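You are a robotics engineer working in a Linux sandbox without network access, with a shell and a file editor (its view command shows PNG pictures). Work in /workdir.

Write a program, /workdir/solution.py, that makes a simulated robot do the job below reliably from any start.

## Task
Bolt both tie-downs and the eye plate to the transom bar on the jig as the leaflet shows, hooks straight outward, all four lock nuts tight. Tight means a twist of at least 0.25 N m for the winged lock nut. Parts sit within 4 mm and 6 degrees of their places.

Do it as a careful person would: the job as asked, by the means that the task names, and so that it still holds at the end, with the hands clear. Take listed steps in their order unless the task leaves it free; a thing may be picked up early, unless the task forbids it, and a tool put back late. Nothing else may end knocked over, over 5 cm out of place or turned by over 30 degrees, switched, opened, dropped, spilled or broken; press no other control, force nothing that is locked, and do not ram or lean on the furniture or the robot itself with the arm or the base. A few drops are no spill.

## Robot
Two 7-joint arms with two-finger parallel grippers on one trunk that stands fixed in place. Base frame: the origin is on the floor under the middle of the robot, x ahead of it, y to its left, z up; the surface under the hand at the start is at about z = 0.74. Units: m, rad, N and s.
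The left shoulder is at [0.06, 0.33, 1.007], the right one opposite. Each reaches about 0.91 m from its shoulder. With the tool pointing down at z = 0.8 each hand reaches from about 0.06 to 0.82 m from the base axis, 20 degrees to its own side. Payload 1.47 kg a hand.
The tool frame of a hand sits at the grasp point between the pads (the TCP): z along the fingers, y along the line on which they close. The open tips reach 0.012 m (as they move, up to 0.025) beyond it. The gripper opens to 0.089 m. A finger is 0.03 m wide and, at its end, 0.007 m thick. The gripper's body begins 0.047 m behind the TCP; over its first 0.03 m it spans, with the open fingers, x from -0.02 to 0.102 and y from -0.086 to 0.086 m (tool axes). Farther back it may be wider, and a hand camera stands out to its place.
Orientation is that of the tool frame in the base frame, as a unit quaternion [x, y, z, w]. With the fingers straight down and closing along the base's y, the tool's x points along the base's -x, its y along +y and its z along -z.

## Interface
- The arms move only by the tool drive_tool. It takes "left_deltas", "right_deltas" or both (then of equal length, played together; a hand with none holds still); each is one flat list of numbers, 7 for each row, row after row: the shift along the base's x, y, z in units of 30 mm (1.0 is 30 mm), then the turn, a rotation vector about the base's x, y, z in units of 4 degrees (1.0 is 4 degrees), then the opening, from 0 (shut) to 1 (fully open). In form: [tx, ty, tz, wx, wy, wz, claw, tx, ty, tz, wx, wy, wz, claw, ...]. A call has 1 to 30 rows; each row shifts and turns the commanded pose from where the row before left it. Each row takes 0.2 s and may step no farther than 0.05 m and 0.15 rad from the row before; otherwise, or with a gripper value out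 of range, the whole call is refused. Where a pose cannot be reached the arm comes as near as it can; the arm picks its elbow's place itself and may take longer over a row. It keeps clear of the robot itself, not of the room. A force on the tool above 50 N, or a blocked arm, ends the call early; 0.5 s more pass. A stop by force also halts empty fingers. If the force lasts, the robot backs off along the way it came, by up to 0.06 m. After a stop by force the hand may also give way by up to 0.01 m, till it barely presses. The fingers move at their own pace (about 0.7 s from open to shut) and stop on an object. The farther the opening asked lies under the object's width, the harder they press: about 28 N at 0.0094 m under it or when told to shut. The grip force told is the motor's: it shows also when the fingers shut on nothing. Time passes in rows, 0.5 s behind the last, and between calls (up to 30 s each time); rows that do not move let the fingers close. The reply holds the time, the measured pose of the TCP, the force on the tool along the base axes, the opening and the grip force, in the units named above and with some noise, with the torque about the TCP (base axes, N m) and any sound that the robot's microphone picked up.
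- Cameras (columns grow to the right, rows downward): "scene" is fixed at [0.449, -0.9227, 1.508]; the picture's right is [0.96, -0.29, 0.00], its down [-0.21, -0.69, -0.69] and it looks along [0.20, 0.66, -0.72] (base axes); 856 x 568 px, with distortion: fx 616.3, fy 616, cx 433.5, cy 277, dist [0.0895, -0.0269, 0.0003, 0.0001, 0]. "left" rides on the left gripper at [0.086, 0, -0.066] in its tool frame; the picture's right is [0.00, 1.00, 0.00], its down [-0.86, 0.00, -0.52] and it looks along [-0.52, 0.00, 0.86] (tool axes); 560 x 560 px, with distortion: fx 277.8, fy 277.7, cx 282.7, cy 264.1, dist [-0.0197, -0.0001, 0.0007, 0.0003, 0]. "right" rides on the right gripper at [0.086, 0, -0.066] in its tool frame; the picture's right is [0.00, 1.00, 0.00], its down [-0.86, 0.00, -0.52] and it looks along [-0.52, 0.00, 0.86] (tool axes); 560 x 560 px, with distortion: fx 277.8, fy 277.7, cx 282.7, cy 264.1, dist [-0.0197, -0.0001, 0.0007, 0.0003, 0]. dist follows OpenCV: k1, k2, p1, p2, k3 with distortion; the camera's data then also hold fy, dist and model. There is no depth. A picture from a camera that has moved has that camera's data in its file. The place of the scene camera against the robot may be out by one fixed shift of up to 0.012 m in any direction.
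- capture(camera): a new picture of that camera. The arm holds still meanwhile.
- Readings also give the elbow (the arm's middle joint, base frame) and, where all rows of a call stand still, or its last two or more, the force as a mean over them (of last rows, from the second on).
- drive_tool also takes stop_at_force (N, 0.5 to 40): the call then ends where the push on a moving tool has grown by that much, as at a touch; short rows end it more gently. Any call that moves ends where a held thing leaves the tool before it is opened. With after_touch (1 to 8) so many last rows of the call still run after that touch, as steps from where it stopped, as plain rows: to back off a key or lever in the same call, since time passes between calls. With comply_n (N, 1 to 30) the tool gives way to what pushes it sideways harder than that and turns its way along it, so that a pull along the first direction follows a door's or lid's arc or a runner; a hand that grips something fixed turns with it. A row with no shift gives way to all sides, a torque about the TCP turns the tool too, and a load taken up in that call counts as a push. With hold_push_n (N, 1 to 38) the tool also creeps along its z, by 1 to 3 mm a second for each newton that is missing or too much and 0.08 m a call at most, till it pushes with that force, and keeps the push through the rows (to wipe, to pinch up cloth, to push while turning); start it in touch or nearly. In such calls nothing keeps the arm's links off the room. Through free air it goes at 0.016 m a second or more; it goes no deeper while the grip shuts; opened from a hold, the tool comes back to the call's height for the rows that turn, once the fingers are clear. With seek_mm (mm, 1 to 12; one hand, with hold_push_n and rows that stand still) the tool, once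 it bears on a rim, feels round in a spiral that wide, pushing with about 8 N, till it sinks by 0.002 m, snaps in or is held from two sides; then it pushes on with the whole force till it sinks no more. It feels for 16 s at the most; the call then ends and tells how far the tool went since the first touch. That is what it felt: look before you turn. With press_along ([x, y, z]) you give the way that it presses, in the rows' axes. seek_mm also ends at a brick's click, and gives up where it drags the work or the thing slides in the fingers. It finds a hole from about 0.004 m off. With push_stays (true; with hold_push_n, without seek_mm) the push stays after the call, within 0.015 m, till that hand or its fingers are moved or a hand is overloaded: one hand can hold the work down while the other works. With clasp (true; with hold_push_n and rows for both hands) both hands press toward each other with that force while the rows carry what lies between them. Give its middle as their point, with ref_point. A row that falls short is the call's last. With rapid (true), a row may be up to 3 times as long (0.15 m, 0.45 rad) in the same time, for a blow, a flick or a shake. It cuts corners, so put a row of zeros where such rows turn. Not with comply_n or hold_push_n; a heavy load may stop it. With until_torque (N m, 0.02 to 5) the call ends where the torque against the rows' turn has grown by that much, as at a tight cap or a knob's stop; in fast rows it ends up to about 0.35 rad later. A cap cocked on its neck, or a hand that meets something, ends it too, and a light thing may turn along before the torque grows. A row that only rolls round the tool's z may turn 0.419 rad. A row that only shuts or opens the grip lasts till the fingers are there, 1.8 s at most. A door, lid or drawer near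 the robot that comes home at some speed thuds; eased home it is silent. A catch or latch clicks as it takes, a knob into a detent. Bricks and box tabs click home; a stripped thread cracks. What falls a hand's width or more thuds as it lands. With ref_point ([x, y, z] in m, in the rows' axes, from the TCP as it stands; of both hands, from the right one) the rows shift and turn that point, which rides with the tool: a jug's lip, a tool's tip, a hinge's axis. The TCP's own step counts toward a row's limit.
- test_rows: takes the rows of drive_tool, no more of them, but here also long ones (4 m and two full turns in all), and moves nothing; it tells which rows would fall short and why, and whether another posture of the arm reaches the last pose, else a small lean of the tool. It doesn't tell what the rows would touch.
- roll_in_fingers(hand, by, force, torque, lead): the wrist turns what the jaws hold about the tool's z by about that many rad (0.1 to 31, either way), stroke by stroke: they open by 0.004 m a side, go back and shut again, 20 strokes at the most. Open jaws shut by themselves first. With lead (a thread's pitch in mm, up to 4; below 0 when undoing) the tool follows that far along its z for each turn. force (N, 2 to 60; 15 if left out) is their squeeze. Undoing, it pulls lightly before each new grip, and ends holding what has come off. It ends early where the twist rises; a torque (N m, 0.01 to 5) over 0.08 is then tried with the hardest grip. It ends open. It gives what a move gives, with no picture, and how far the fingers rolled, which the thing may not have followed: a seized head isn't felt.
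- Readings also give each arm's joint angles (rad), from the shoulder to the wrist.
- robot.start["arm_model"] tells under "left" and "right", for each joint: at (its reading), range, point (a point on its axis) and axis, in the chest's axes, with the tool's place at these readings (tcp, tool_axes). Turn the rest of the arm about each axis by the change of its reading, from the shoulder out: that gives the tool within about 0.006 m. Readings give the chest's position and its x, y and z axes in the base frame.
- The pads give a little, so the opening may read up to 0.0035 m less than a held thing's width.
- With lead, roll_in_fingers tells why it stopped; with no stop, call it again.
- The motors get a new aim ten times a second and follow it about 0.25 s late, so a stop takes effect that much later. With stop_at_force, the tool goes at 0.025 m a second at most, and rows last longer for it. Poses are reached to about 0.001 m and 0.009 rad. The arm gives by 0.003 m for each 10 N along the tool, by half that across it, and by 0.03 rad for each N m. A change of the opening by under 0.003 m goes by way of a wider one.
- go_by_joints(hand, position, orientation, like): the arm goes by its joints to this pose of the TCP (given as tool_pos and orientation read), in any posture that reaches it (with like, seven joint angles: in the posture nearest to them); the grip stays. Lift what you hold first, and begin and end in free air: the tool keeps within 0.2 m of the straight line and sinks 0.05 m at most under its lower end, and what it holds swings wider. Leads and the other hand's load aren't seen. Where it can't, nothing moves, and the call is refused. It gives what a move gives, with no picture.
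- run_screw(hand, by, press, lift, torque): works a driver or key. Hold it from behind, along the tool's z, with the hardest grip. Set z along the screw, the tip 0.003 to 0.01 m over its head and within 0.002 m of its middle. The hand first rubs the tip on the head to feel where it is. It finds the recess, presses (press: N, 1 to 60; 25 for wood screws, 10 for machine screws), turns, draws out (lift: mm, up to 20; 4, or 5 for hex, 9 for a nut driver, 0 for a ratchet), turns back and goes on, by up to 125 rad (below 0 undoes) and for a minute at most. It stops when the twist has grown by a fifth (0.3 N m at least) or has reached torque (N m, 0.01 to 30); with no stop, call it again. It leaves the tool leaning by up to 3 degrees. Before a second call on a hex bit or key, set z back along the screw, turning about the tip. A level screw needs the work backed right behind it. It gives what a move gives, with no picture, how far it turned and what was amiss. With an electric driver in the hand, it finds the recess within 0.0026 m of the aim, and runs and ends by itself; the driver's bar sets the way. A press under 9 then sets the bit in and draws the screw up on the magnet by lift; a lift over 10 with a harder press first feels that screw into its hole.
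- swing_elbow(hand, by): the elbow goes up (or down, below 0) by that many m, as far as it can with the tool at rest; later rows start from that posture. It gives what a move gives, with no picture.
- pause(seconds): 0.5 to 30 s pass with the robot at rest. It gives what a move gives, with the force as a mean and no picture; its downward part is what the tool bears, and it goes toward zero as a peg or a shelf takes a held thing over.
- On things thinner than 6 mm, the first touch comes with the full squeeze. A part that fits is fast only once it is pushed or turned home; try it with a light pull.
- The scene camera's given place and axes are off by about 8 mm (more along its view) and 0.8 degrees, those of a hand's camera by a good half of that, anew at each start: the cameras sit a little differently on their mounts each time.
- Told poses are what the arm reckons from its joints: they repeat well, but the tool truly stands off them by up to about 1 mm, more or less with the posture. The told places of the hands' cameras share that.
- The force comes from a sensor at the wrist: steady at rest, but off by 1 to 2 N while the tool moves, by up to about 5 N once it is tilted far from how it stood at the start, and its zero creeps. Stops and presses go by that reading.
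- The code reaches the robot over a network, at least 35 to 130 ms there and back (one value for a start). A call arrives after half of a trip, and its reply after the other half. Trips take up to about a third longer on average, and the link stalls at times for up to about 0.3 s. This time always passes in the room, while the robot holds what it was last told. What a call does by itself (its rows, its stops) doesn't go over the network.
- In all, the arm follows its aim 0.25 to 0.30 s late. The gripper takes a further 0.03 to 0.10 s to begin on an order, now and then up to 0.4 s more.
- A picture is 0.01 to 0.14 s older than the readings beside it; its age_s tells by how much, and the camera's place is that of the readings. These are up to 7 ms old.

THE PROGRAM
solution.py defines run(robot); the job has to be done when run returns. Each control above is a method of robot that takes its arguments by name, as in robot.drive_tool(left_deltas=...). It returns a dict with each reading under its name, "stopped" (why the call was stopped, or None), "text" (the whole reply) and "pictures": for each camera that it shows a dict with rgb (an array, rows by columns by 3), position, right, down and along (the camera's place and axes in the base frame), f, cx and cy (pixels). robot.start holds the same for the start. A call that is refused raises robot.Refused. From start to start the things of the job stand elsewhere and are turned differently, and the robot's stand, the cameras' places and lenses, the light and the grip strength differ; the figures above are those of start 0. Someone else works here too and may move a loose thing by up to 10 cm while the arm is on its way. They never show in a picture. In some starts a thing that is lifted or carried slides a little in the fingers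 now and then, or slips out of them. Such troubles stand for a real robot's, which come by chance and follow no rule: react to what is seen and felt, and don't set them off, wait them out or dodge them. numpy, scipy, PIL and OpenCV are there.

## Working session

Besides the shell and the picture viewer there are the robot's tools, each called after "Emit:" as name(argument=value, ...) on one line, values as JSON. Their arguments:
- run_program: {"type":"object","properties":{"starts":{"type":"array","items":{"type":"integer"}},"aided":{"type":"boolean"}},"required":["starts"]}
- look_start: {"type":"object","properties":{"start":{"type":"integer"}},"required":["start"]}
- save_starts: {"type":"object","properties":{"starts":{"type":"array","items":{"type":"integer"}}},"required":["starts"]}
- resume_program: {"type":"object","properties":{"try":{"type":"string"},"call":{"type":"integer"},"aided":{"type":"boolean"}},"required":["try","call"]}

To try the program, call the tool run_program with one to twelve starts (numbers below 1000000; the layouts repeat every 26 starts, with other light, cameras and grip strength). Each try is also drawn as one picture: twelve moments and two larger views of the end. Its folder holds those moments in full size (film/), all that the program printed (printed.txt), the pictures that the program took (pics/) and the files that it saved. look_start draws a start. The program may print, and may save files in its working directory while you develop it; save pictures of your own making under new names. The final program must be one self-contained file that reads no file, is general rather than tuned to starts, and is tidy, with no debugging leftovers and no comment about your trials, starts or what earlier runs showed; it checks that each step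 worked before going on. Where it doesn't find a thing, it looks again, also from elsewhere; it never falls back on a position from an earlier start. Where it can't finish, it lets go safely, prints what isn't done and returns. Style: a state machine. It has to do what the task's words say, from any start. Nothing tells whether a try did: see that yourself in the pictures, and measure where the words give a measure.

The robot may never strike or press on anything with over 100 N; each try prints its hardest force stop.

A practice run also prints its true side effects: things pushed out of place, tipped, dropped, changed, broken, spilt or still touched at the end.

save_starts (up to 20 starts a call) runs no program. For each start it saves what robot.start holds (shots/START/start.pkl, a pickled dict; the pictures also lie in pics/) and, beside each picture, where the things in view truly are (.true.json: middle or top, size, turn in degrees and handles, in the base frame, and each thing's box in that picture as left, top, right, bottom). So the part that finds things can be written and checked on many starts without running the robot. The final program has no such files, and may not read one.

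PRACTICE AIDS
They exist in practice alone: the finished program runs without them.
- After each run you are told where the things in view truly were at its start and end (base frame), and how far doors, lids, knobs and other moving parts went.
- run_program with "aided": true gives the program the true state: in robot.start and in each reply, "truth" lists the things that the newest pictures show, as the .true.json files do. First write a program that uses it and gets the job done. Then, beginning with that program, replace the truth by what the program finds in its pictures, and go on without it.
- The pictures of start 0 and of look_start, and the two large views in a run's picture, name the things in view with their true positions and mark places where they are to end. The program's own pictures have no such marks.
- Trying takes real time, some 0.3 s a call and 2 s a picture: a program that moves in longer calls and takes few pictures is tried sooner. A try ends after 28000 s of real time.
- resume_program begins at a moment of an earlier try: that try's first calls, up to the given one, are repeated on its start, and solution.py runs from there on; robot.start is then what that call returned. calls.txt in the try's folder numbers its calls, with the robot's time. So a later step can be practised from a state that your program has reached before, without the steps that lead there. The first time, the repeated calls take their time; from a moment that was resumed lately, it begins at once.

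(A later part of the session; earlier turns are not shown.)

Emit:
run_program(starts=[44,59,65,67,73,76,53,54,55,56,57,58], aided=true)

```text
start 44: the program ran to its end; ended at 1467 s after 809 calls; force stops 0; side effects: none; picture: runs/022_start44/film.png
truly, at the start (base frame, m): short hex bolt middle [0.551, 0.119, 0.777], turned -96.0 degrees; wide backing washer middle [0.649, 0.39, 0.76], turned -75.0 degrees; small gold washer middle [0.586, -0.188, 0.76], turned -75.0 degrees; short hex bolt middle [0.547, 0.077, 0.777], turned -96.0 degrees; wide backing washer middle [0.662, 0.341, 0.76], turned -75.0 degrees; small gold washer middle [0.597, -0.229, 0.76], turned -75.0 degrees; short hex bolt middle [0.543, 0.035, 0.777], turned -96.0 degrees; wide backing washer middle [0.675, 0.293, 0.76], turned -75.0 degrees; small gold washer middle [0.609, -0.271, 0.76], turned -75.0 degrees; short hex bolt middle [0.538, -0.006, 0.777], turned -96.0 degrees; wide backing washer middle [0.689, 0.245, 0.76], turned -75.0 degrees; small gold washer middle [0.62, -0.312, 0.76], turned -75.0 degrees; transom bar middle [0.815, -0.065, 0.759], turned -90.0 degrees; gold eye plate middle [0.736, -0.189, 0.761], turned -90.0 degrees; retractable tie-down middle [0.885, 0.369, 0.771], turned 109.0 degrees; retractable tie-down middle [0.839, -0.502, 0.771], turned -20.0 degrees
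truly, at the end (base frame, m): short hex bolt middle [0.685, 0.055, 0.785], turned -96.0 degrees; small gold washer middle [0.684, 0.055, 0.804], turned -34.0 degrees; short hex bolt middle [0.685, -0.017, 0.785], turned -96.0 degrees; small gold washer middle [0.685, -0.017, 0.804], turned -76.0 degrees; short hex bolt middle [0.685, -0.113, 0.785], turned -96.0 degrees; small gold washer middle [0.685, -0.114, 0.804], turned -70.0 degrees; small gold washer middle [0.685, -0.185, 0.804], turned -81.0 degrees; transom bar middle [0.685, -0.066, 0.781], turned -90.0 degrees; gold eye plate middle [0.685, -0.065, 0.82], turned -90.0 degrees; retractable tie-down middle [0.684, 0.144, 0.831], turned 90.0 degrees; retractable tie-down middle [0.685, -0.275, 0.831], turned -90.0 degrees; winged lock nut middle [0.685, -0.113, 0.816], turned -153.0 degrees; winged lock nut middle [0.685, -0.185, 0.816], turned 15.0 degrees; winged lock nut middle [0.685, 0.055, 0.816], turned 157.0 degrees; winged lock nut middle [0.685, -0.017, 0.816], turned -139.0 degrees; short peg strip middle [0.603, -0.249, 0.752], turned -75.0 degrees
[269 454s] located bar (808.0 -18.2 740.0 y91.0 t0.0) TRUE[1.  0.2 0. ] y-0.0 t0
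[603 1040s] TIGHT 5.87 0.49
[674 1186s] TIGHT 5.87 0.50
[739 1322s] TIGHT 5.86 0.45
[805 1460s] TIGHT 5.87 0.45
all parts are mounted and all four nuts are tight
real 3816 sim 1467.1 calls 809 pics 147

start 59: the program ran to its end; ended at 1299 s after 765 calls; force stops 0; side effects: none; picture: runs/022_start59/film.png
truly, at the start (base frame, m): short hex bolt middle [0.585, 0.111, 0.777], turned -111.0 degrees; wide backing washer middle [0.604, 0.399, 0.76], turned -104.0 degrees; small gold washer middle [0.572, -0.144, 0.76], turned -92.0 degrees; short hex bolt middle [0.57, 0.072, 0.777], turned -111.0 degrees; wide backing washer middle [0.592, 0.351, 0.76], turned -104.0 degrees; small gold washer middle [0.57, -0.187, 0.76], turned -92.0 degrees; short hex bolt middle [0.555, 0.033, 0.777], turned -111.0 degrees; wide backing washer middle [0.58, 0.302, 0.76], turned -104.0 degrees; small gold washer middle [0.569, -0.23, 0.76], turned -92.0 degrees; short hex bolt middle [0.539, -0.006, 0.777], turned -111.0 degrees; wide backing washer middle [0.568, 0.254, 0.76], turned -104.0 degrees; small gold washer middle [0.567, -0.273, 0.76], turned -92.0 degrees; transom bar middle [0.8, -0.063, 0.759], turned -99.0 degrees; gold eye plate middle [0.744, -0.375, 0.761], turned -6.0 degrees; retractable tie-down middle [0.709, 0.363, 0.771], turned 101.0 degrees; retractable tie-down middle [0.805, -0.476, 0.771], turned 9.0 degrees
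truly, at the end (base frame, m): short hex bolt middle [0.685, 0.055, 0.785], turned -90.0 degrees; small gold washer middle [0.685, 0.055, 0.804], turned -109.0 degrees; short hex bolt middle [0.685, -0.017, 0.785], turned -96.0 degrees; small gold washer middle [0.685, -0.018, 0.804], turned -82.0 degrees; short hex bolt middle [0.685, -0.113, 0.785], turned -156.0 degrees; small gold washer middle [0.685, -0.114, 0.804], turned -77.0 degrees; short hex bolt middle [0.685, -0.185, 0.785], turned -156.0 degrees; small gold washer middle [0.685, -0.186, 0.804], turned -90.0 degrees; transom bar middle [0.684, -0.066, 0.781], turned -90.0 degrees; gold eye plate middle [0.685, -0.066, 0.82], turned -90.0 degrees; retractable tie-down middle [0.686, 0.145, 0.831], turned 89.0 degrees; retractable tie-down middle [0.685, -0.276, 0.831], turned -90.0 degrees; winged lock nut middle [0.622, -0.218, 0.751], turned 77.0 degrees; winged lock nut middle [0.685, -0.185, 0.816], turned -164.0 degrees; winged lock nut middle [0.685, -0.113, 0.816], turned 36.0 degrees; winged lock nut middle [0.685, -0.017, 0.816], turned 25.0 degrees
[497 818s] TIGHT 5.87 0.46
[569 959s] TIGHT 5.87 0.46
[661 1146s] TIGHT 5.88 0.49
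pick: the fingers met something on their way down to the wing nut
[681 1179s] recover False TRUE?
[685 1184s] located wing nut (621.3 -217.9 740.0 y76.6 t0.0) TRUE?
pick: the fingers met something on their way down to the wing nut
[692 1195s] recover False TRUE?
[696 1200s] located wing nut (621.2 -218.0 740.0 y76.6 t0.0) TRUE?
pick: the fingers met something on their way down to the wing nut
[703 1210s] recover False TRUE?
[707 1216s] located wing nut (621.2 -218.2 740.0 y76.5 t0.0) TRUE?
pick: the fingers met something on their way down to the wing nut
[714 1226s] recover False TRUE?
[718 1232s] located wing nut (621.3 -218.0 740.0 y76.5 t0.0) TRUE?
pick: the fingers met something on their way down to the wing nut
[725 1242s] recover False TRUE?
[729 1248s] located wing nut (621.4 -217.8 740.0 y76.6 t0.0) TRUE?
pick: the fingers met something on their way down to the wing nut
[736 1257s] recover False TRUE?
[740 1263s] located wing nut (621.4 -218.0 740.0 y76.5 t0.0) TRUE?
pick: the fingers met something on their way down to the wing nut
[747 1272s] recover False TRUE?
[751 1278s] located wing nut (621.3 -218.0 740.0 y76.4 t0.0) TRUE?
pick: the fingers met something on their way down to the wing nut
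[758 1288s] recover False TRUE?
the wing nut cannot be found
not mounted: 1 x wing nut
real 3432 sim 1299.4 calls 765 pics 162

start 65: the program ran to its end; ended at 1362 s after 771 calls; force stops 0; side effects: none; picture: runs/022_start65/film.png
truly, at the start (base frame, m): short hex bolt middle [0.621, 0.122, 0.777], turned -72.0 degrees; wide backing washer middle [0.683, 0.348, 0.76], turned -102.0 degrees; small gold washer middle [0.648, -0.136, 0.76], turned -96.0 degrees; short hex bolt middle [0.634, 0.082, 0.777], turned -72.0 degrees; wide backing washer middle [0.673, 0.299, 0.76], turned -102.0 degrees; small gold washer middle [0.643, -0.178, 0.76], turned -96.0 degrees; short hex bolt middle [0.646, 0.042, 0.777], turned -72.0 degrees; wide backing washer middle [0.663, 0.25, 0.76], turned -102.0 degrees; small gold washer middle [0.639, -0.221, 0.76], turned -96.0 degrees; short hex bolt middle [0.659, 0.002, 0.777], turned -72.0 degrees; wide backing washer middle [0.652, 0.201, 0.76], turned -102.0 degrees; small gold washer middle [0.634, -0.264, 0.76], turned -96.0 degrees; transom bar middle [0.839, -0.036, 0.759], turned -77.0 degrees; gold eye plate middle [0.586, -0.464, 0.761], turned 64.0 degrees; retractable tie-down middle [0.774, 0.39, 0.771], turned -96.0 degrees; retractable tie-down middle [0.812, -0.456, 0.771], turned -34.0 degrees
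truly, at the end (base frame, m): short hex bolt middle [0.735, 0.055, 0.79], turned -87.0 degrees; small gold washer middle [0.737, 0.054, 0.809], turned -104.0 degrees; short hex bolt middle [0.735, -0.017, 0.785], turned -90.0 degrees; small gold washer middle [0.735, -0.017, 0.808], turned -70.0 degrees; short hex bolt middle [0.735, -0.113, 0.786], turned -92.0 degrees; small gold washer middle [0.736, -0.113, 0.806], turned -79.0 degrees; small gold washer middle [0.737, -0.186, 0.804], turned -90.0 degrees; transom bar middle [0.735, -0.065, 0.784], turned -89.0 degrees; gold eye plate middle [0.737, -0.066, 0.823], turned 91.0 degrees; retractable tie-down middle [0.736, 0.143, 0.838], turned 91.0 degrees; retractable tie-down middle [0.739, -0.277, 0.829], turned -90.0 degrees; winged lock nut middle [0.574, -0.258, 0.751], turned -92.0 degrees; winged lock nut middle [0.571, -0.329, 0.751], turned 100.0 degrees; winged lock nut middle [0.651, -0.348, 0.751], turned 102.0 degrees; winged lock nut middle [0.738, -0.186, 0.816], turned 8.0 degrees; bronze bush middle [0.335, -0.76, 0.746], turned 180.0 degrees
[235 394s] located bar (829.5 -61.8 740.0 y96.9 t0.0) TRUE[-1.5  0.8  0. ] y0.1 t0
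[263 454s] located bar (823.5 -80.2 740.0 y92.6 t0.0) TRUE[-0.5 -0.8  0. ] y0.4 t0
[292 513s] located bar (821.4 -91.7 740.0 y89.6 t0.0) TRUE[-0.4 -1.3  0. ] y0.4 t0
[320 567s] located bar (819.1 -97.2 740.0 y87.4 t0.0) TRUE[-1.1 -0.8  0. ] y-0.4 t0
[348 620s] located bar (818.8 -101.9 740.0 y84.3 t0.0) TRUE[-0.8 -1.1  0. ] y-0.3 t0
[377 675s] located bar (817.9 -105.9 740.0 y81.6 t0.0) TRUE[-0.9 -1.1  0. ] y0.4 t0
[406 730s] located bar (819.9 -108.6 740.0 y80.3 t0.0) TRUE[-0.9 -1.4  0. ] y-0.3 t0
[434 783s] located bar (823.5 -112.6 740.0 y76.2 t0.0) TRUE[-0.5 -1.4  0. ] y-0.2 t0
[719 1280s] TIGHT 5.86 0.46
pick: the fingers met something on their way down to the wing nut
[728 1293s] recover False TRUE?
[733 1301s] located wing nut (652.4 -346.7 740.0 y101.8 t0.0) TRUE?
pick: the fingers met something on their way down to the wing nut
[741 1313s] recover False TRUE?
[745 1320s] located wing nut (652.3 -346.9 740.0 y101.9 t0.0) TRUE?
pick: the fingers met something on their way down to the wing nut
[752 1331s] recover False TRUE?
[756 1337s] located wing nut (652.3 -346.9 740.0 y101.9 t0.0) TRUE?
pick: the fingers met something on their way down to the wing nut
[764 1350s] recover False TRUE?
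the wing nut cannot be found
not mounted: 3 x wing nut
real 2877 sim 1361.6 calls 771 pics 199

start 67: the program ran to its end; ended at 1582 s after 809 calls; force stops 0; side effects: none; picture: runs/022_start67/film.png
truly, at the start (base frame, m): short hex bolt middle [0.659, 0.037, 0.777], turned -87.0 degrees; wide backing washer middle [0.614, 0.287, 0.76], turned -104.0 degrees; small gold washer middle [0.634, -0.22, 0.76], turned -111.0 degrees; short hex bolt middle [0.661, -0.005, 0.777], turned -87.0 degrees; wide backing washer middle [0.602, 0.239, 0.76], turned -104.0 degrees; small gold washer middle [0.619, -0.26, 0.76], turned -111.0 degrees; short hex bolt middle [0.664, -0.047, 0.777], turned -87.0 degrees; wide backing washer middle [0.59, 0.19, 0.76], turned -104.0 degrees; small gold washer middle [0.603, -0.3, 0.76], turned -111.0 degrees; short hex bolt middle [0.666, -0.089, 0.777], turned -87.0 degrees; wide backing washer middle [0.578, 0.142, 0.76], turned -104.0 degrees; small gold washer middle [0.588, -0.34, 0.76], turned -111.0 degrees; transom bar middle [0.85, -0.136, 0.759], turned -89.0 degrees; gold eye plate middle [0.759, -0.381, 0.761], turned -104.0 degrees; retractable tie-down middle [0.776, 0.284, 0.771], turned -36.0 degrees; retractable tie-down middle [0.75, -0.514, 0.771], turned 1.0 degrees
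truly, at the end (base frame, m): short hex bolt middle [0.735, 0.005, 0.785], turned -96.0 degrees; small gold washer middle [0.735, 0.004, 0.804], turned -113.0 degrees; short hex bolt middle [0.735, -0.067, 0.785], turned -97.0 degrees; small gold washer middle [0.735, -0.068, 0.804], turned -90.0 degrees; short hex bolt middle [0.735, -0.163, 0.785], turned -96.0 degrees; small gold washer middle [0.736, -0.163, 0.804], turned -87.0 degrees; small gold washer middle [0.735, -0.235, 0.804], turned -90.0 degrees; transom bar middle [0.735, -0.115, 0.781], turned -90.0 degrees; gold eye plate middle [0.736, -0.116, 0.82], turned -90.0 degrees; retractable tie-down middle [0.735, 0.095, 0.831], turned 90.0 degrees; retractable tie-down middle [0.736, -0.325, 0.831], turned -90.0 degrees; winged lock nut middle [0.735, -0.235, 0.816], turned 19.0 degrees; winged lock nut middle [0.735, 0.005, 0.816], turned -143.0 degrees; winged lock nut middle [0.735, -0.163, 0.816], turned 21.0 degrees; winged lock nut middle [0.735, -0.067, 0.816], turned 28.0 degrees; short peg strip middle [0.611, -0.28, 0.752], turned -111.0 degrees
[249 453s] located bar (838.2 -166.6 740.0 y86.3 t0.0) TRUE[-1.2  0.6  0. ] y-0.3 t0
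[278 515s] located bar (825.5 -191.6 740.0 y81.6 t0.0) TRUE[-0.5  0.6  0. ] y0.4 t0
[584 1090s] TIGHT 5.86 0.46
[649 1235s] TIGHT 5.86 0.42
[715 1384s] TIGHT 5.87 0.52
[805 1573s] TIGHT 5.86 0.43
all parts are mounted and all four nuts are tight
real 3886 sim 1582.0 calls 809 pics 155

start 73: the program ran to its end; ended at 312 s after 189 calls; force stops 0; side effects: none; picture: runs/022_start73/film.png
truly, at the start (base frame, m): short hex bolt middle [0.597, 0.156, 0.777], turned -88.0 degrees; wide backing washer middle [0.61, 0.372, 0.76], turned -101.0 degrees; small gold washer middle [0.668, -0.037, 0.76], turned -90.0 degrees; short hex bolt middle [0.598, 0.114, 0.777], turned -88.0 degrees; wide backing washer middle [0.6, 0.323, 0.76], turned -101.0 degrees; small gold washer middle [0.669, -0.08, 0.76], turned -90.0 degrees; short hex bolt middle [0.6, 0.072, 0.777], turned -88.0 degrees; wide backing washer middle [0.59, 0.274, 0.76], turned -101.0 degrees; small gold washer middle [0.669, -0.123, 0.76], turned -90.0 degrees; short hex bolt middle [0.601, 0.03, 0.777], turned -88.0 degrees; wide backing washer middle [0.58, 0.225, 0.76], turned -101.0 degrees; small gold washer middle [0.669, -0.166, 0.76], turned -90.0 degrees; transom bar middle [0.827, -0.026, 0.759], turned -99.0 degrees; gold eye plate middle [0.817, -0.327, 0.761], turned -2.0 degrees; retractable tie-down middle [0.713, 0.403, 0.771], turned -108.0 degrees; retractable tie-down middle [0.773, -0.477, 0.771], turned -71.0 degrees
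truly, at the end (base frame, m): short hex bolt middle [0.735, 0.105, 0.785], turned -90.0 degrees; wide backing washer middle [0.734, 0.106, 0.761], turned -126.0 degrees; small gold washer middle [0.668, -0.037, 0.76], turned -90.0 degrees; short hex bolt middle [0.735, 0.033, 0.785], turned -90.0 degrees; wide backing washer middle [0.601, 0.322, 0.76], turned -95.0 degrees; small gold washer middle [0.669, -0.08, 0.76], turned -90.0 degrees; short hex bolt middle [0.735, -0.063, 0.785], turned -87.0 degrees; wide backing washer middle [0.59, 0.274, 0.76], turned -101.0 degrees; small gold washer middle [0.669, -0.123, 0.76], turned -90.0 degrees; short hex bolt middle [0.735, -0.135, 0.785], turned -91.0 degrees; wide backing washer middle [0.735, -0.135, 0.761], turned -163.0 degrees; small gold washer middle [0.669, -0.166, 0.76], turned -90.0 degrees; transom bar middle [0.827, -0.026, 0.759], turned -99.0 degrees; gold eye plate middle [0.817, -0.327, 0.761], turned -2.0 degrees; retractable tie-down middle [0.682, 0.353, 0.771], turned -111.0 degrees; retractable tie-down middle [0.773, -0.477, 0.771], turned -71.0 degrees
pick: the part has slipped out of the fingers
[171 284s] recover False TRUE[  2.6  -1.2 -24. ] y6.7 t0
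the wide washer cannot be found
not mounted: 2 x wide washer, 1 x bar, 1 x eye plate, 2 x tie-down, 4 x gold washer, 4 x wing nut
real 417 sim 312.1 calls 189 pics 52

start 76: the program ran to its end; ended at 1408 s after 766 calls; force stops 0; side effects: none; picture: runs/022_start76/film.png
truly, at the start (base frame, m): short hex bolt middle [0.577, 0.006, 0.777], turned -92.0 degrees; wide backing washer middle [0.642, 0.151, 0.76], turned -86.0 degrees; small gold washer middle [0.605, -0.186, 0.76], turned -104.0 degrees; short hex bolt middle [0.575, -0.036, 0.777], turned -92.0 degrees; wide backing washer middle [0.645, 0.101, 0.76], turned -86.0 degrees; small gold washer middle [0.595, -0.228, 0.76], turned -104.0 degrees; short hex bolt middle [0.574, -0.078, 0.777], turned -92.0 degrees; wide backing washer middle [0.648, 0.051, 0.76], turned -86.0 degrees; small gold washer middle [0.584, -0.27, 0.76], turned -104.0 degrees; short hex bolt middle [0.572, -0.12, 0.777], turned -92.0 degrees; wide backing washer middle [0.652, 0.001, 0.76], turned -86.0 degrees; small gold washer middle [0.574, -0.311, 0.76], turned -104.0 degrees; transom bar middle [0.911, -0.185, 0.759], turned -93.0 degrees; gold eye plate middle [0.707, -0.462, 0.761], turned -158.0 degrees; retractable tie-down middle [0.763, 0.228, 0.771], turned 65.0 degrees; retractable tie-down middle [0.782, -0.627, 0.771], turned 36.0 degrees
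truly, at the end (base frame, m): short hex bolt middle [0.735, -0.045, 0.785], turned -96.0 degrees; small gold washer middle [0.735, -0.046, 0.804], turned -120.0 degrees; short hex bolt middle [0.735, -0.117, 0.785], turned -96.0 degrees; small gold washer middle [0.735, -0.118, 0.804], turned -92.0 degrees; short hex bolt middle [0.735, -0.213, 0.785], turned -96.0 degrees; small gold washer middle [0.735, -0.214, 0.804], turned -88.0 degrees; small gold washer middle [0.735, -0.286, 0.804], turned -96.0 degrees; transom bar middle [0.735, -0.166, 0.781], turned -90.0 degrees; gold eye plate middle [0.735, -0.166, 0.82], turned -90.0 degrees; retractable tie-down middle [0.735, 0.044, 0.831], turned 90.0 degrees; retractable tie-down middle [0.735, -0.375, 0.831], turned -90.0 degrees; winged lock nut middle [0.735, -0.045, 0.816], turned -151.0 degrees; winged lock nut middle [0.735, -0.213, 0.816], turned 17.0 degrees; winged lock nut middle [0.735, -0.285, 0.816], turned -178.0 degrees; winged lock nut middle [0.735, -0.117, 0.816], turned -174.0 degrees; blue butt cup middle [0.625, 0.662, 0.754], turned -90.0 degrees
[424 732s] UNCONFIRMED gold washer
[497 826s] UNCONFIRMED gold washer
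[563 969s] TIGHT 5.85 0.51
[630 1111s] TIGHT 5.87 0.46
[696 1256s] TIGHT 5.87 0.46
[762 1400s] TIGHT 5.86 0.42
all parts are mounted and all four nuts are tight
real 3668 sim 1408.3 calls 766 pics 136

start 53: the program ran to its end; ended at 1354 s after 787 calls; force stops 0; side effects: tie nut3 is still touched; tie down1 is still touched; picture: runs/022_start53/film.png
truly, at the start (base frame, m): short hex bolt middle [0.6, 0.162, 0.777], turned -98.0 degrees; wide backing washer middle [0.66, 0.424, 0.76], turned -93.0 degrees; small gold washer middle [0.559, -0.101, 0.76], turned -97.0 degrees; short hex bolt middle [0.594, 0.121, 0.777], turned -98.0 degrees; wide backing washer middle [0.657, 0.374, 0.76], turned -93.0 degrees; small gold washer middle [0.553, -0.144, 0.76], turned -97.0 degrees; short hex bolt middle [0.588, 0.079, 0.777], turned -98.0 degrees; wide backing washer middle [0.654, 0.324, 0.76], turned -93.0 degrees; small gold washer middle [0.548, -0.187, 0.76], turned -97.0 degrees; short hex bolt middle [0.582, 0.037, 0.777], turned -98.0 degrees; wide backing washer middle [0.651, 0.275, 0.76], turned -93.0 degrees; small gold washer middle [0.542, -0.229, 0.76], turned -97.0 degrees; transom bar middle [0.803, 0.044, 0.759], turned -94.0 degrees; gold eye plate middle [0.676, -0.254, 0.761], turned -143.0 degrees; retractable tie-down middle [0.813, 0.436, 0.771], turned 175.0 degrees; retractable tie-down middle [0.74, -0.415, 0.771], turned 0.0 degrees
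truly, at the end (base frame, m): short hex bolt middle [0.685, 0.105, 0.785], turned -90.0 degrees; small gold washer middle [0.685, 0.105, 0.807], turned -108.0 degrees; short hex bolt middle [0.685, 0.032, 0.788], turned -96.0 degrees; small gold washer middle [0.685, 0.032, 0.806], turned -81.0 degrees; short hex bolt middle [0.685, -0.064, 0.786], turned -96.0 degrees; small gold washer middle [0.685, -0.064, 0.805], turned -46.0 degrees; short hex bolt middle [0.685, -0.136, 0.785], turned -96.0 degrees; small gold washer middle [0.686, -0.136, 0.804], turned -77.0 degrees; transom bar middle [0.685, -0.016, 0.782], turned -90.0 degrees; gold eye plate middle [0.685, -0.016, 0.822], turned -90.0 degrees; retractable tie-down middle [0.685, 0.194, 0.835], turned 90.0 degrees; retractable tie-down middle [0.686, -0.227, 0.83], turned -90.0 degrees; winged lock nut middle [0.685, -0.136, 0.816], turned -153.0 degrees; winged lock nut middle [0.685, -0.064, 0.817], turned -138.0 degrees; winged lock nut middle [0.685, 0.032, 0.818], turned -124.0 degrees; winged lock nut middle [0.91, -0.289, 0.751], turned -82.0 degrees
[248 416s] located bar (786.8 87.0 740.0 y91.3 t0.0) TRUE[ 0.2 -1.   0. ] y-0.3 t0
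align: the part has slipped out of the fingers
[368 623s] recover False TRUE[ 47.8 -69.3 -93.4] y11.6 t0
[372 630s] located tie-down (707.2 -328.8 740.0 y-70.2 t0.0) TRUE[ 0.3 -0.5  0. ] y0.2 t0
[553 942s] TIGHT 5.87 0.43
[621 1085s] TIGHT 5.85 0.44
[690 1228s] TIGHT 5.87 0.42
pick: the fingers met something on their way down to the wing nut
[712 1263s] recover False TRUE?
[716 1267s] located wing nut (906.6 -263.1 740.0 y92.3 t0.0) TRUE?
pick: the fingers met something on their way down to the wing nut
[725 1278s] recover False TRUE?
[729 1282s] located wing nut (907.3 -268.0 740.0 y93.5 t0.0) TRUE?
pick: the fingers met something on their way down to the wing nut
[738 1294s] recover False TRUE?
[742 1298s] located wing nut (908.4 -274.7 740.0 y96.4 t0.0) TRUE?
pick: the fingers met something on their way down to the wing nut
[751 1310s] recover False TRUE?
[755 1314s] located wing nut (909.5 -280.3 740.0 y95.8 t0.0) TRUE?
pick: the fingers met something on their way down to the wing nut
[764 1325s] recover False TRUE?
[768 1329s] located wing nut (910.2 -285.5 740.0 y95.7 t0.0) TRUE?
pick: the fingers met something on their way down to the wing nut
[777 1341s] recover False TRUE?
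[781 1345s] located wing nut (910.6 -289.2 740.0 y97.6 t0.0) TRUE?
pick: the fingers met something on their way down to the wing nut
real 3644 sim 1353.7 calls 787 pics 165

start 54: the program ran to its end; ended at 850 s after 494 calls; force stops 0; side effects: none; picture: runs/022_start54/film.png
truly, at the start (base frame, m): short hex bolt middle [0.549, 0.092, 0.777], turned -81.0 degrees; wide backing washer middle [0.564, 0.365, 0.76], turned -104.0 degrees; small gold washer middle [0.584, -0.103, 0.76], turned -81.0 degrees; short hex bolt middle [0.555, 0.05, 0.777], turned -81.0 degrees; wide backing washer middle [0.552, 0.316, 0.76], turned -104.0 degrees; small gold washer middle [0.59, -0.146, 0.76], turned -81.0 degrees; short hex bolt middle [0.561, 0.009, 0.777], turned -81.0 degrees; wide backing washer middle [0.54, 0.268, 0.76], turned -104.0 degrees; small gold washer middle [0.597, -0.188, 0.76], turned -81.0 degrees; short hex bolt middle [0.568, -0.033, 0.777], turned -81.0 degrees; wide backing washer middle [0.527, 0.219, 0.76], turned -104.0 degrees; small gold washer middle [0.603, -0.231, 0.76], turned -81.0 degrees; transom bar middle [0.842, 0.002, 0.759], turned 98.0 degrees; gold eye plate middle [0.87, -0.43, 0.761], turned -109.0 degrees; retractable tie-down middle [0.719, 0.389, 0.771], turned 85.0 degrees; retractable tie-down middle [0.75, -0.518, 0.771], turned -84.0 degrees
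truly, at the end (base frame, m): short hex bolt middle [0.685, 0.054, 0.785], turned -90.0 degrees; small gold washer middle [0.685, 0.054, 0.804], turned -68.0 degrees; short hex bolt middle [0.685, -0.018, 0.785], turned -90.0 degrees; small gold washer middle [0.685, -0.018, 0.804], turned -44.0 degrees; short hex bolt middle [0.685, -0.114, 0.785], turned -90.0 degrees; small gold washer middle [0.597, -0.188, 0.76], turned -81.0 degrees; short hex bolt middle [0.685, -0.186, 0.785], turned -90.0 degrees; small gold washer middle [0.685, -0.186, 0.804], turned -88.0 degrees; transom bar middle [0.685, -0.066, 0.781], turned 90.0 degrees; gold eye plate middle [0.686, -0.066, 0.821], turned -90.0 degrees; retractable tie-down middle [0.687, 0.144, 0.831], turned 90.0 degrees; retractable tie-down middle [0.685, -0.275, 0.831], turned -90.0 degrees; winged lock nut middle [0.533, -0.356, 0.751], turned 119.0 degrees; winged lock nut middle [0.6, -0.31, 0.751], turned -99.0 degrees; winged lock nut middle [0.633, -0.501, 0.751], turned 175.0 degrees; winged lock nut middle [0.54, -0.587, 0.751], turned 64.0 degrees
[239 409s] located bar (832.6 26.3 740.0 y101.6 t0.0) TRUE[-1.6  0.7  0. ] y0.4 t0
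[267 467s] located bar (822.7 31.9 740.0 y104.6 t0.0) TRUE[-0.7  1.1  0. ] y-0.6 t0
the gold washer cannot be found
not mounted: 1 x gold washer, 4 x wing nut
real 1170 sim 849.7 calls 494 pics 130

start 55: the program ran to its end; ended at 1431 s after 771 calls; force stops 0; side effects: none; picture: runs/022_start55/film.png
truly, at the start (base frame, m): short hex bolt middle [0.569, 0.058, 0.777], turned -88.0 degrees; wide backing washer middle [0.673, 0.279, 0.76], turned -94.0 degrees; small gold washer middle [0.603, -0.184, 0.76], turned -85.0 degrees; short hex bolt middle [0.571, 0.016, 0.777], turned -88.0 degrees; wide backing washer middle [0.67, 0.229, 0.76], turned -94.0 degrees; small gold washer middle [0.606, -0.227, 0.76], turned -85.0 degrees; short hex bolt middle [0.573, -0.026, 0.777], turned -88.0 degrees; wide backing washer middle [0.666, 0.179, 0.76], turned -94.0 degrees; small gold washer middle [0.61, -0.269, 0.76], turned -85.0 degrees; short hex bolt middle [0.575, -0.068, 0.777], turned -88.0 degrees; wide backing washer middle [0.663, 0.129, 0.76], turned -94.0 degrees; small gold washer middle [0.613, -0.312, 0.76], turned -85.0 degrees; transom bar middle [0.864, -0.192, 0.759], turned -90.0 degrees; gold eye plate middle [0.758, -0.378, 0.761], turned 125.0 degrees; retractable tie-down middle [0.79, 0.3, 0.771], turned 98.0 degrees; retractable tie-down middle [0.761, -0.516, 0.771], turned 180.0 degrees
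truly, at the end (base frame, m): short hex bolt middle [0.735, 0.005, 0.785], turned -96.0 degrees; small gold washer middle [0.735, 0.005, 0.804], turned -46.0 degrees; short hex bolt middle [0.735, -0.067, 0.785], turned -96.0 degrees; small gold washer middle [0.735, -0.068, 0.804], turned -77.0 degrees; short hex bolt middle [0.735, -0.163, 0.785], turned -96.0 degrees; small gold washer middle [0.735, -0.164, 0.804], turned -87.0 degrees; small gold washer middle [0.735, -0.236, 0.804], turned -90.0 degrees; transom bar middle [0.735, -0.115, 0.781], turned -90.0 degrees; gold eye plate middle [0.735, -0.116, 0.82], turned 90.0 degrees; retractable tie-down middle [0.736, 0.095, 0.831], turned 90.0 degrees; retractable tie-down middle [0.734, -0.325, 0.831], turned -90.0 degrees; winged lock nut middle [0.735, 0.005, 0.816], turned 156.0 degrees; winged lock nut middle [0.735, -0.235, 0.816], turned -162.0 degrees; winged lock nut middle [0.735, -0.067, 0.816], turned 35.0 degrees; winged lock nut middle [0.735, -0.163, 0.816], turned -160.0 degrees; short peg strip middle [0.609, -0.248, 0.752], turned -86.0 degrees
[253 446s] located bar (825.4 -215.0 740.0 y75.5 t0.0) TRUE[-0.4  1.   0. ] y0.5 t0
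[544 945s] TIGHT 5.87 0.45
[612 1088s] TIGHT 5.86 0.47
[676 1229s] TIGHT 5.87 0.43
[768 1422s] TIGHT 5.87 0.48
all parts are mounted and all four nuts are tight
real 3821 sim 1430.5 calls 771 pics 143

start 56: the program ran to its end; ended at 707 s after 455 calls; force stops 0; side effects: none; picture: runs/022_start56/film.png
truly, at the start (base frame, m): short hex bolt middle [0.611, 0.205, 0.777], turned -104.0 degrees; wide backing washer middle [0.604, 0.477, 0.76], turned -110.0 degrees; small gold washer middle [0.542, 0.011, 0.76], turned -83.0 degrees; short hex bolt middle [0.601, 0.164, 0.777], turned -104.0 degrees; wide backing washer middle [0.587, 0.43, 0.76], turned -110.0 degrees; small gold washer middle [0.547, -0.032, 0.76], turned -83.0 degrees; short hex bolt middle [0.591, 0.123, 0.777], turned -104.0 degrees; wide backing washer middle [0.569, 0.383, 0.76], turned -110.0 degrees; small gold washer middle [0.552, -0.075, 0.76], turned -83.0 degrees; short hex bolt middle [0.58, 0.083, 0.777], turned -104.0 degrees; wide backing washer middle [0.552, 0.336, 0.76], turned -110.0 degrees; small gold washer middle [0.557, -0.118, 0.76], turned -83.0 degrees; transom bar middle [0.794, 0.106, 0.759], turned 86.0 degrees; gold eye plate middle [0.576, -0.372, 0.761], turned 24.0 degrees; retractable tie-down middle [0.761, 0.479, 0.771], turned -139.0 degrees; retractable tie-down middle [0.88, -0.372, 0.771], turned 12.0 degrees
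truly, at the end (base frame, m): short hex bolt middle [0.725, 0.137, 0.766], turned -97.0 degrees; wide backing washer middle [0.704, 0.137, 0.761], turned -134.0 degrees; small gold washer middle [0.542, 0.011, 0.76], turned -83.0 degrees; short hex bolt middle [0.632, 0.105, 0.752], turned -152.0 degrees; wide backing washer middle [0.631, 0.108, 0.752], turned -114.0 degrees; small gold washer middle [0.547, -0.032, 0.76], turned -83.0 degrees; short hex bolt middle [0.713, -0.032, 0.766], turned -70.0 degrees; wide backing washer middle [0.694, -0.033, 0.761], turned -144.0 degrees; small gold washer middle [0.552, -0.075, 0.76], turned -83.0 degrees; short hex bolt middle [0.711, -0.104, 0.767], turned 43.0 degrees; wide backing washer middle [0.691, -0.105, 0.762], turned -41.0 degrees; small gold washer middle [0.557, -0.118, 0.76], turned -83.0 degrees; transom bar middle [0.732, 0.017, 0.771], turned 89.0 degrees; gold eye plate middle [0.654, 0.027, 0.772], turned 54.0 degrees; retractable tie-down middle [0.679, 0.242, 0.78], turned 80.0 degrees; retractable tie-down middle [0.88, -0.372, 0.771], turned 12.0 degrees
[249 400s] MISS bar 63.74
[259 411s] MISS bar 59.14
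[265 416s] MISS bar 68.34
[275 427s] MISS bar 58.24
[285 438s] MISS bar 61.64
[293 446s] MISS bar 59.44
[300 453s] MISS bar 66.54
insert: the bar does not go on
[303 456s] recover True TRUE[-0.3 -2.2 31. ] y-0.0 t2
[337 517s] MISS bar 52.40
[358 549s] UNCONFIRMED bar
[385 591s] UNCONFIRMED eye plate
[415 641s] UNCONFIRMED tie-down
locate: the part has slipped out of the fingers
[434 674s] recover False TRUE?
the wing nut cannot be found
not mounted: 1 x tie-down, 4 x gold washer, 4 x wing nut
real 930 sim 707.3 calls 455 pics 113

start 57: the program ran to its end; ended at 1213 s after 734 calls; force stops 0; side effects: none; picture: runs/022_start57/film.png
truly, at the start (base frame, m): short hex bolt middle [0.574, 0.02, 0.777], turned -100.0 degrees; wide backing washer middle [0.634, 0.242, 0.76], turned -109.0 degrees; small gold washer middle [0.555, -0.223, 0.76], turned -89.0 degrees; short hex bolt middle [0.567, -0.022, 0.777], turned -100.0 degrees; wide backing washer middle [0.618, 0.195, 0.76], turned -109.0 degrees; small gold washer middle [0.556, -0.266, 0.76], turned -89.0 degrees; short hex bolt middle [0.559, -0.063, 0.777], turned -100.0 degrees; wide backing washer middle [0.601, 0.148, 0.76], turned -109.0 degrees; small gold washer middle [0.557, -0.309, 0.76], turned -89.0 degrees; short hex bolt middle [0.551, -0.104, 0.777], turned -100.0 degrees; wide backing washer middle [0.585, 0.101, 0.76], turned -109.0 degrees; small gold washer middle [0.557, -0.352, 0.76], turned -89.0 degrees; transom bar middle [0.813, -0.163, 0.759], turned 89.0 degrees; gold eye plate middle [0.768, -0.483, 0.761], turned 4.0 degrees; retractable tie-down middle [0.763, 0.25, 0.771], turned -57.0 degrees; retractable tie-down middle [0.766, -0.559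, 0.771], turned 4.0 degrees
truly, at the end (base frame, m): short hex bolt middle [0.685, -0.045, 0.785], turned -90.0 degrees; small gold washer middle [0.685, -0.045, 0.804], turned -43.0 degrees; short hex bolt middle [0.685, -0.117, 0.785], turned -97.0 degrees; small gold washer middle [0.685, -0.117, 0.804], turned -78.0 degrees; short hex bolt middle [0.685, -0.213, 0.785], turned -96.0 degrees; small gold washer middle [0.686, -0.213, 0.804], turned -100.0 degrees; short hex bolt middle [0.685, -0.285, 0.785], turned -150.0 degrees; small gold washer middle [0.685, -0.285, 0.804], turned -98.0 degrees; transom bar middle [0.685, -0.165, 0.781], turned 90.0 degrees; gold eye plate middle [0.685, -0.164, 0.82], turned 90.0 degrees; retractable tie-down middle [0.685, 0.045, 0.831], turned 89.0 degrees; retractable tie-down middle [0.685, -0.374, 0.831], turned -90.0 degrees; winged lock nut middle [0.685, -0.213, 0.816], turned -164.0 degrees; winged lock nut middle [0.685, -0.117, 0.816], turned 24.0 degrees; winged lock nut middle [0.688, -0.708, 0.751], turned 43.0 degrees; winged lock nut middle [0.637, -0.475, 0.751], turned 146.0 degrees
[232 382s] located bar (781.2 -162.1 740.0 y81.9 t0.0) TRUE[-0.2 -0.9  0. ] y0.1 t0
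[465 775s] UNCONFIRMED gold washer
[554 941s] TIGHT 5.87 0.44
[621 1079s] TIGHT 5.87 0.47
pick: the fingers met something on their way down to the wing nut
[632 1093s] recover False TRUE?
[637 1100s] located wing nut (688.2 -707.4 740.0 y43.4 t0.0) TRUE?
pick: the fingers met something on their way down to the wing nut
[647 1111s] recover False TRUE?
[652 1117s] located wing nut (688.0 -707.2 740.0 y43.4 t0.0) TRUE?
pick: the fingers met something on their way down to the wing nut
[662 1129s] recover False TRUE?
[667 1134s] located wing nut (688.3 -707.3 740.0 y43.4 t0.0) TRUE?
pick: the fingers met something on their way down to the wing nut
[677 1146s] recover False TRUE?
[682 1152s] located wing nut (688.4 -707.2 740.0 y43.5 t0.0) TRUE?
pick: the fingers met something on their way down to the wing nut
[692 1163s] recover False TRUE?
[697 1169s] located wing nut (688.2 -707.3 740.0 y43.4 t0.0) TRUE?
pick: the fingers met something on their way down to the wing nut
[707 1180s] recover False TRUE?
[712 1186s] located wing nut (688.3 -707.5 740.0 y43.5 t0.0) TRUE?
pick: the fingers met something on their way down to the wing nut
[722 1198s] recover False TRUE?
[727 1204s] located wing nut (688.2 -707.3 740.0 y43.3 t0.0) TRUE?
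pick: the fingers met something on their way down to the wing nut
real 2667 sim 1212.7 calls 734 pics 162

start 58: the program ran to its end; ended at 240 s after 151 calls; force stops 0; side effects: none; picture: runs/022_start58/film.png
truly, at the start (base frame, m): short hex bolt middle [0.552, 0.127, 0.777], turned -96.0 degrees; wide backing washer middle [0.569, 0.364, 0.76], turned -81.0 degrees; small gold washer middle [0.55, -0.062, 0.76], turned -86.0 degrees; short hex bolt middle [0.547, 0.085, 0.777], turned -96.0 degrees; wide backing washer middle [0.577, 0.315, 0.76], turned -81.0 degrees; small gold washer middle [0.554, -0.105, 0.76], turned -86.0 degrees; short hex bolt middle [0.543, 0.044, 0.777], turned -96.0 degrees; wide backing washer middle [0.585, 0.265, 0.76], turned -81.0 degrees; small gold washer middle [0.557, -0.148, 0.76], turned -86.0 degrees; short hex bolt middle [0.539, 0.002, 0.777], turned -96.0 degrees; wide backing washer middle [0.592, 0.216, 0.76], turned -81.0 degrees; small gold washer middle [0.56, -0.191, 0.76], turned -86.0 degrees; transom bar middle [0.818, 0.092, 0.759], turned 82.0 degrees; gold eye plate middle [0.623, -0.076, 0.761], turned 94.0 degrees; retractable tie-down middle [0.684, 0.312, 0.771], turned 80.0 degrees; retractable tie-down middle [0.736, -0.47, 0.771], turned -17.0 degrees
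truly, at the end (base frame, m): short hex bolt middle [0.685, 0.055, 0.785], turned -90.0 degrees; wide backing washer middle [0.569, 0.364, 0.76], turned -81.0 degrees; small gold washer middle [0.55, -0.062, 0.76], turned -86.0 degrees; short hex bolt middle [0.685, -0.017, 0.785], turned -90.0 degrees; wide backing washer middle [0.577, 0.315, 0.76], turned -81.0 degrees; small gold washer middle [0.554, -0.105, 0.76], turned -86.0 degrees; short hex bolt middle [0.685, -0.113, 0.785], turned -90.0 degrees; wide backing washer middle [0.585, 0.265, 0.76], turned -81.0 degrees; small gold washer middle [0.557, -0.148, 0.76], turned -86.0 degrees; short hex bolt middle [0.685, -0.185, 0.785], turned -87.0 degrees; wide backing washer middle [0.592, 0.216, 0.76], turned -81.0 degrees; small gold washer middle [0.56, -0.191, 0.76], turned -86.0 degrees; transom bar middle [0.818, 0.092, 0.759], turned 82.0 degrees; gold eye plate middle [0.623, -0.076, 0.761], turned 94.0 degrees; retractable tie-down middle [0.684, 0.312, 0.771], turned 80.0 degrees; retractable tie-down middle [0.736, -0.47, 0.771], turned -17.0 degrees
pick: the part has slipped out of the fingers
[133 212s] recover False TRUE[ -1.4  -1.8 -24.5] y0.2 t0
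the wide washer cannot be found
not mounted: 4 x wide washer, 1 x bar, 1 x eye plate, 2 x tie-down, 4 x gold washer, 4 x wing nut
real 348 sim 239.5 calls 151 pics 42
```

```bash
cd /workdir
for s in 59 65 53 57; do echo == $s; grep -n -B9 -m1 "met something on their way" runs/022_start$s/log.txt | cut -c1-220; done
```

```text
== 59
413-[659 1143s] tighten 5.85 -13.84 0.31 14.80 [0.7 0.6 0.6]
414-[660 1145s] tighten 5.86 -19.57 0.41 15.60 [0.6 0.7 0.6]
415-[661 1146s] tighten 5.88 -25.30 0.49 16.40 [0.9 0.3 0.5]
416-[661 1146s] TIGHT 5.88 0.49
417-[674 1168s]   candidate wing nut (620.8 -219.3 740.0 y78.8 t0.0) 0.68
418-[674 1168s] found wing nut (620.8 -220.5 740.0 y76.8 t0.0) (620.8 -218.1 740.0 y76.7 t0.0)
419-[674 1168s] ----- wing nut None right (-8.2 2.7 29.8 y-18.0 t45.0) 6.82 (583.7 -69.1 740.0 y85.0 t0.0)
420-[677 1175s] hover (620.8 -218.1 740.0 y76.7 t0.0) (621.2 -218.0 740.0 y76.5 t0.0) 1.00 TRUE?
421-[678 1176s] down [-0.09 -0.09 24.52]
422:[678 1176s] TROUBLE the fingers met something on their way down to the wing nut
== 65
562-[716 1275s] tighten 5.83 -9.70 0.19 13.60 [ 0.3 -0.6  0.1]
563-[717 1277s] tighten 5.84 -15.43 0.26 14.50 [ 0.4 -0.4 -0.1]
564-[718 1278s] tighten 5.85 -21.16 0.33 15.20 [ 0.2 -0.5  0. ]
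565-[719 1280s] tighten 5.86 -26.89 0.46 16.10 [ 0.2 -0.9  0. ]
566-[719 1280s] TIGHT 5.86 0.46
567-[720 1281s] ----- wing nut 1 right (-0.7 0.0 30.0 y180.0 t10.0) 2.81 (733.9 -112.3 804.8 y-130.1 t0.0)
568-[722 1288s] resync [  2.84  -2.72 -10.81] [2.36 0.2  0.09]
569-[724 1289s] hover (651.4 -346.5 740.0 y101.9 t0.0) (651.9 -348.6 740.0 y102.0 t0.0) 0.97 TRUE?
570-[725 1290s] down [-2.7   2.23 22.04]
571:[725 1290s] TROUBLE the fingers met something on their way down to the wing nut
== 53
440-[688 1224s] tighten 5.85 15.11 0.26 14.40 [-0.4  0.2  0.3]
441-[689 1226s] tighten 5.86 9.38 0.37 15.10 [0.  0.3 0.4]
442-[690 1228s] tighten 5.87 3.65 0.42 16.00 [ 0.2 -0.2  0.4]
443-[690 1228s] TIGHT 5.87 0.42
444-[703 1250s]   candidate wing nut (905.1 -259.1 740.0 y90.0 t0.0) 0.68
445-[703 1250s] found wing nut (905.1 -259.1 740.0 y93.3 t0.0) (905.2 -259.4 740.0 y93.2 t0.0)
446-[703 1250s] ----- wing nut None right (0.0 11.1 29.1 y-90.0 t45.0) 8.67 (601.3 -49.5 740.0 y104.9 t0.0)
447-[706 1256s] hover (905.2 -259.4 740.0 y93.2 t0.0) (906.6 -259.0 740.0 y93.3 t0.0) 1.00 TRUE?
448-[709 1260s] down [ 3.88 -9.55 14.02]
449:[709 1260s] TROUBLE the fingers met something on their way down to the wing nut
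== 57
410-[618 1073s] tighten 5.84 1.05 0.24 13.60 [ 1.  -0.4 -0.4]
411-[619 1075s] tighten 5.85 -4.68 0.32 14.40 [1.  0.1 2.1]
412-[620 1077s] tighten 5.86 -10.41 0.41 15.30 [ 1.5 -0.5  0.1]
413-[621 1079s] tighten 5.87 -16.14 0.47 15.50 [ 1.5 -0.5 -0.3]
414-[621 1079s] TIGHT 5.87 0.47
415-[622 1080s] ----- wing nut 0 right (1.1 -0.4 31.3 y-18.0 t20.0) 4.67 (685.1 -284.8 804.8 y60.0 t0.0)
416-[624 1085s] resync [ 56.78 -53.02 -86.06] [ 0.13 -1.94  0.21]
417-[626 1086s] hover (689.9 -704.9 740.0 y42.7 t0.0) (688.1 -707.0 740.0 y43.2 t0.0) 0.82 TRUE?
418-[629 1091s] down [ 0.18 57.1  97.49]
419:[629 1091s] TROUBLE the fingers met something on their way down to the wing nut
```

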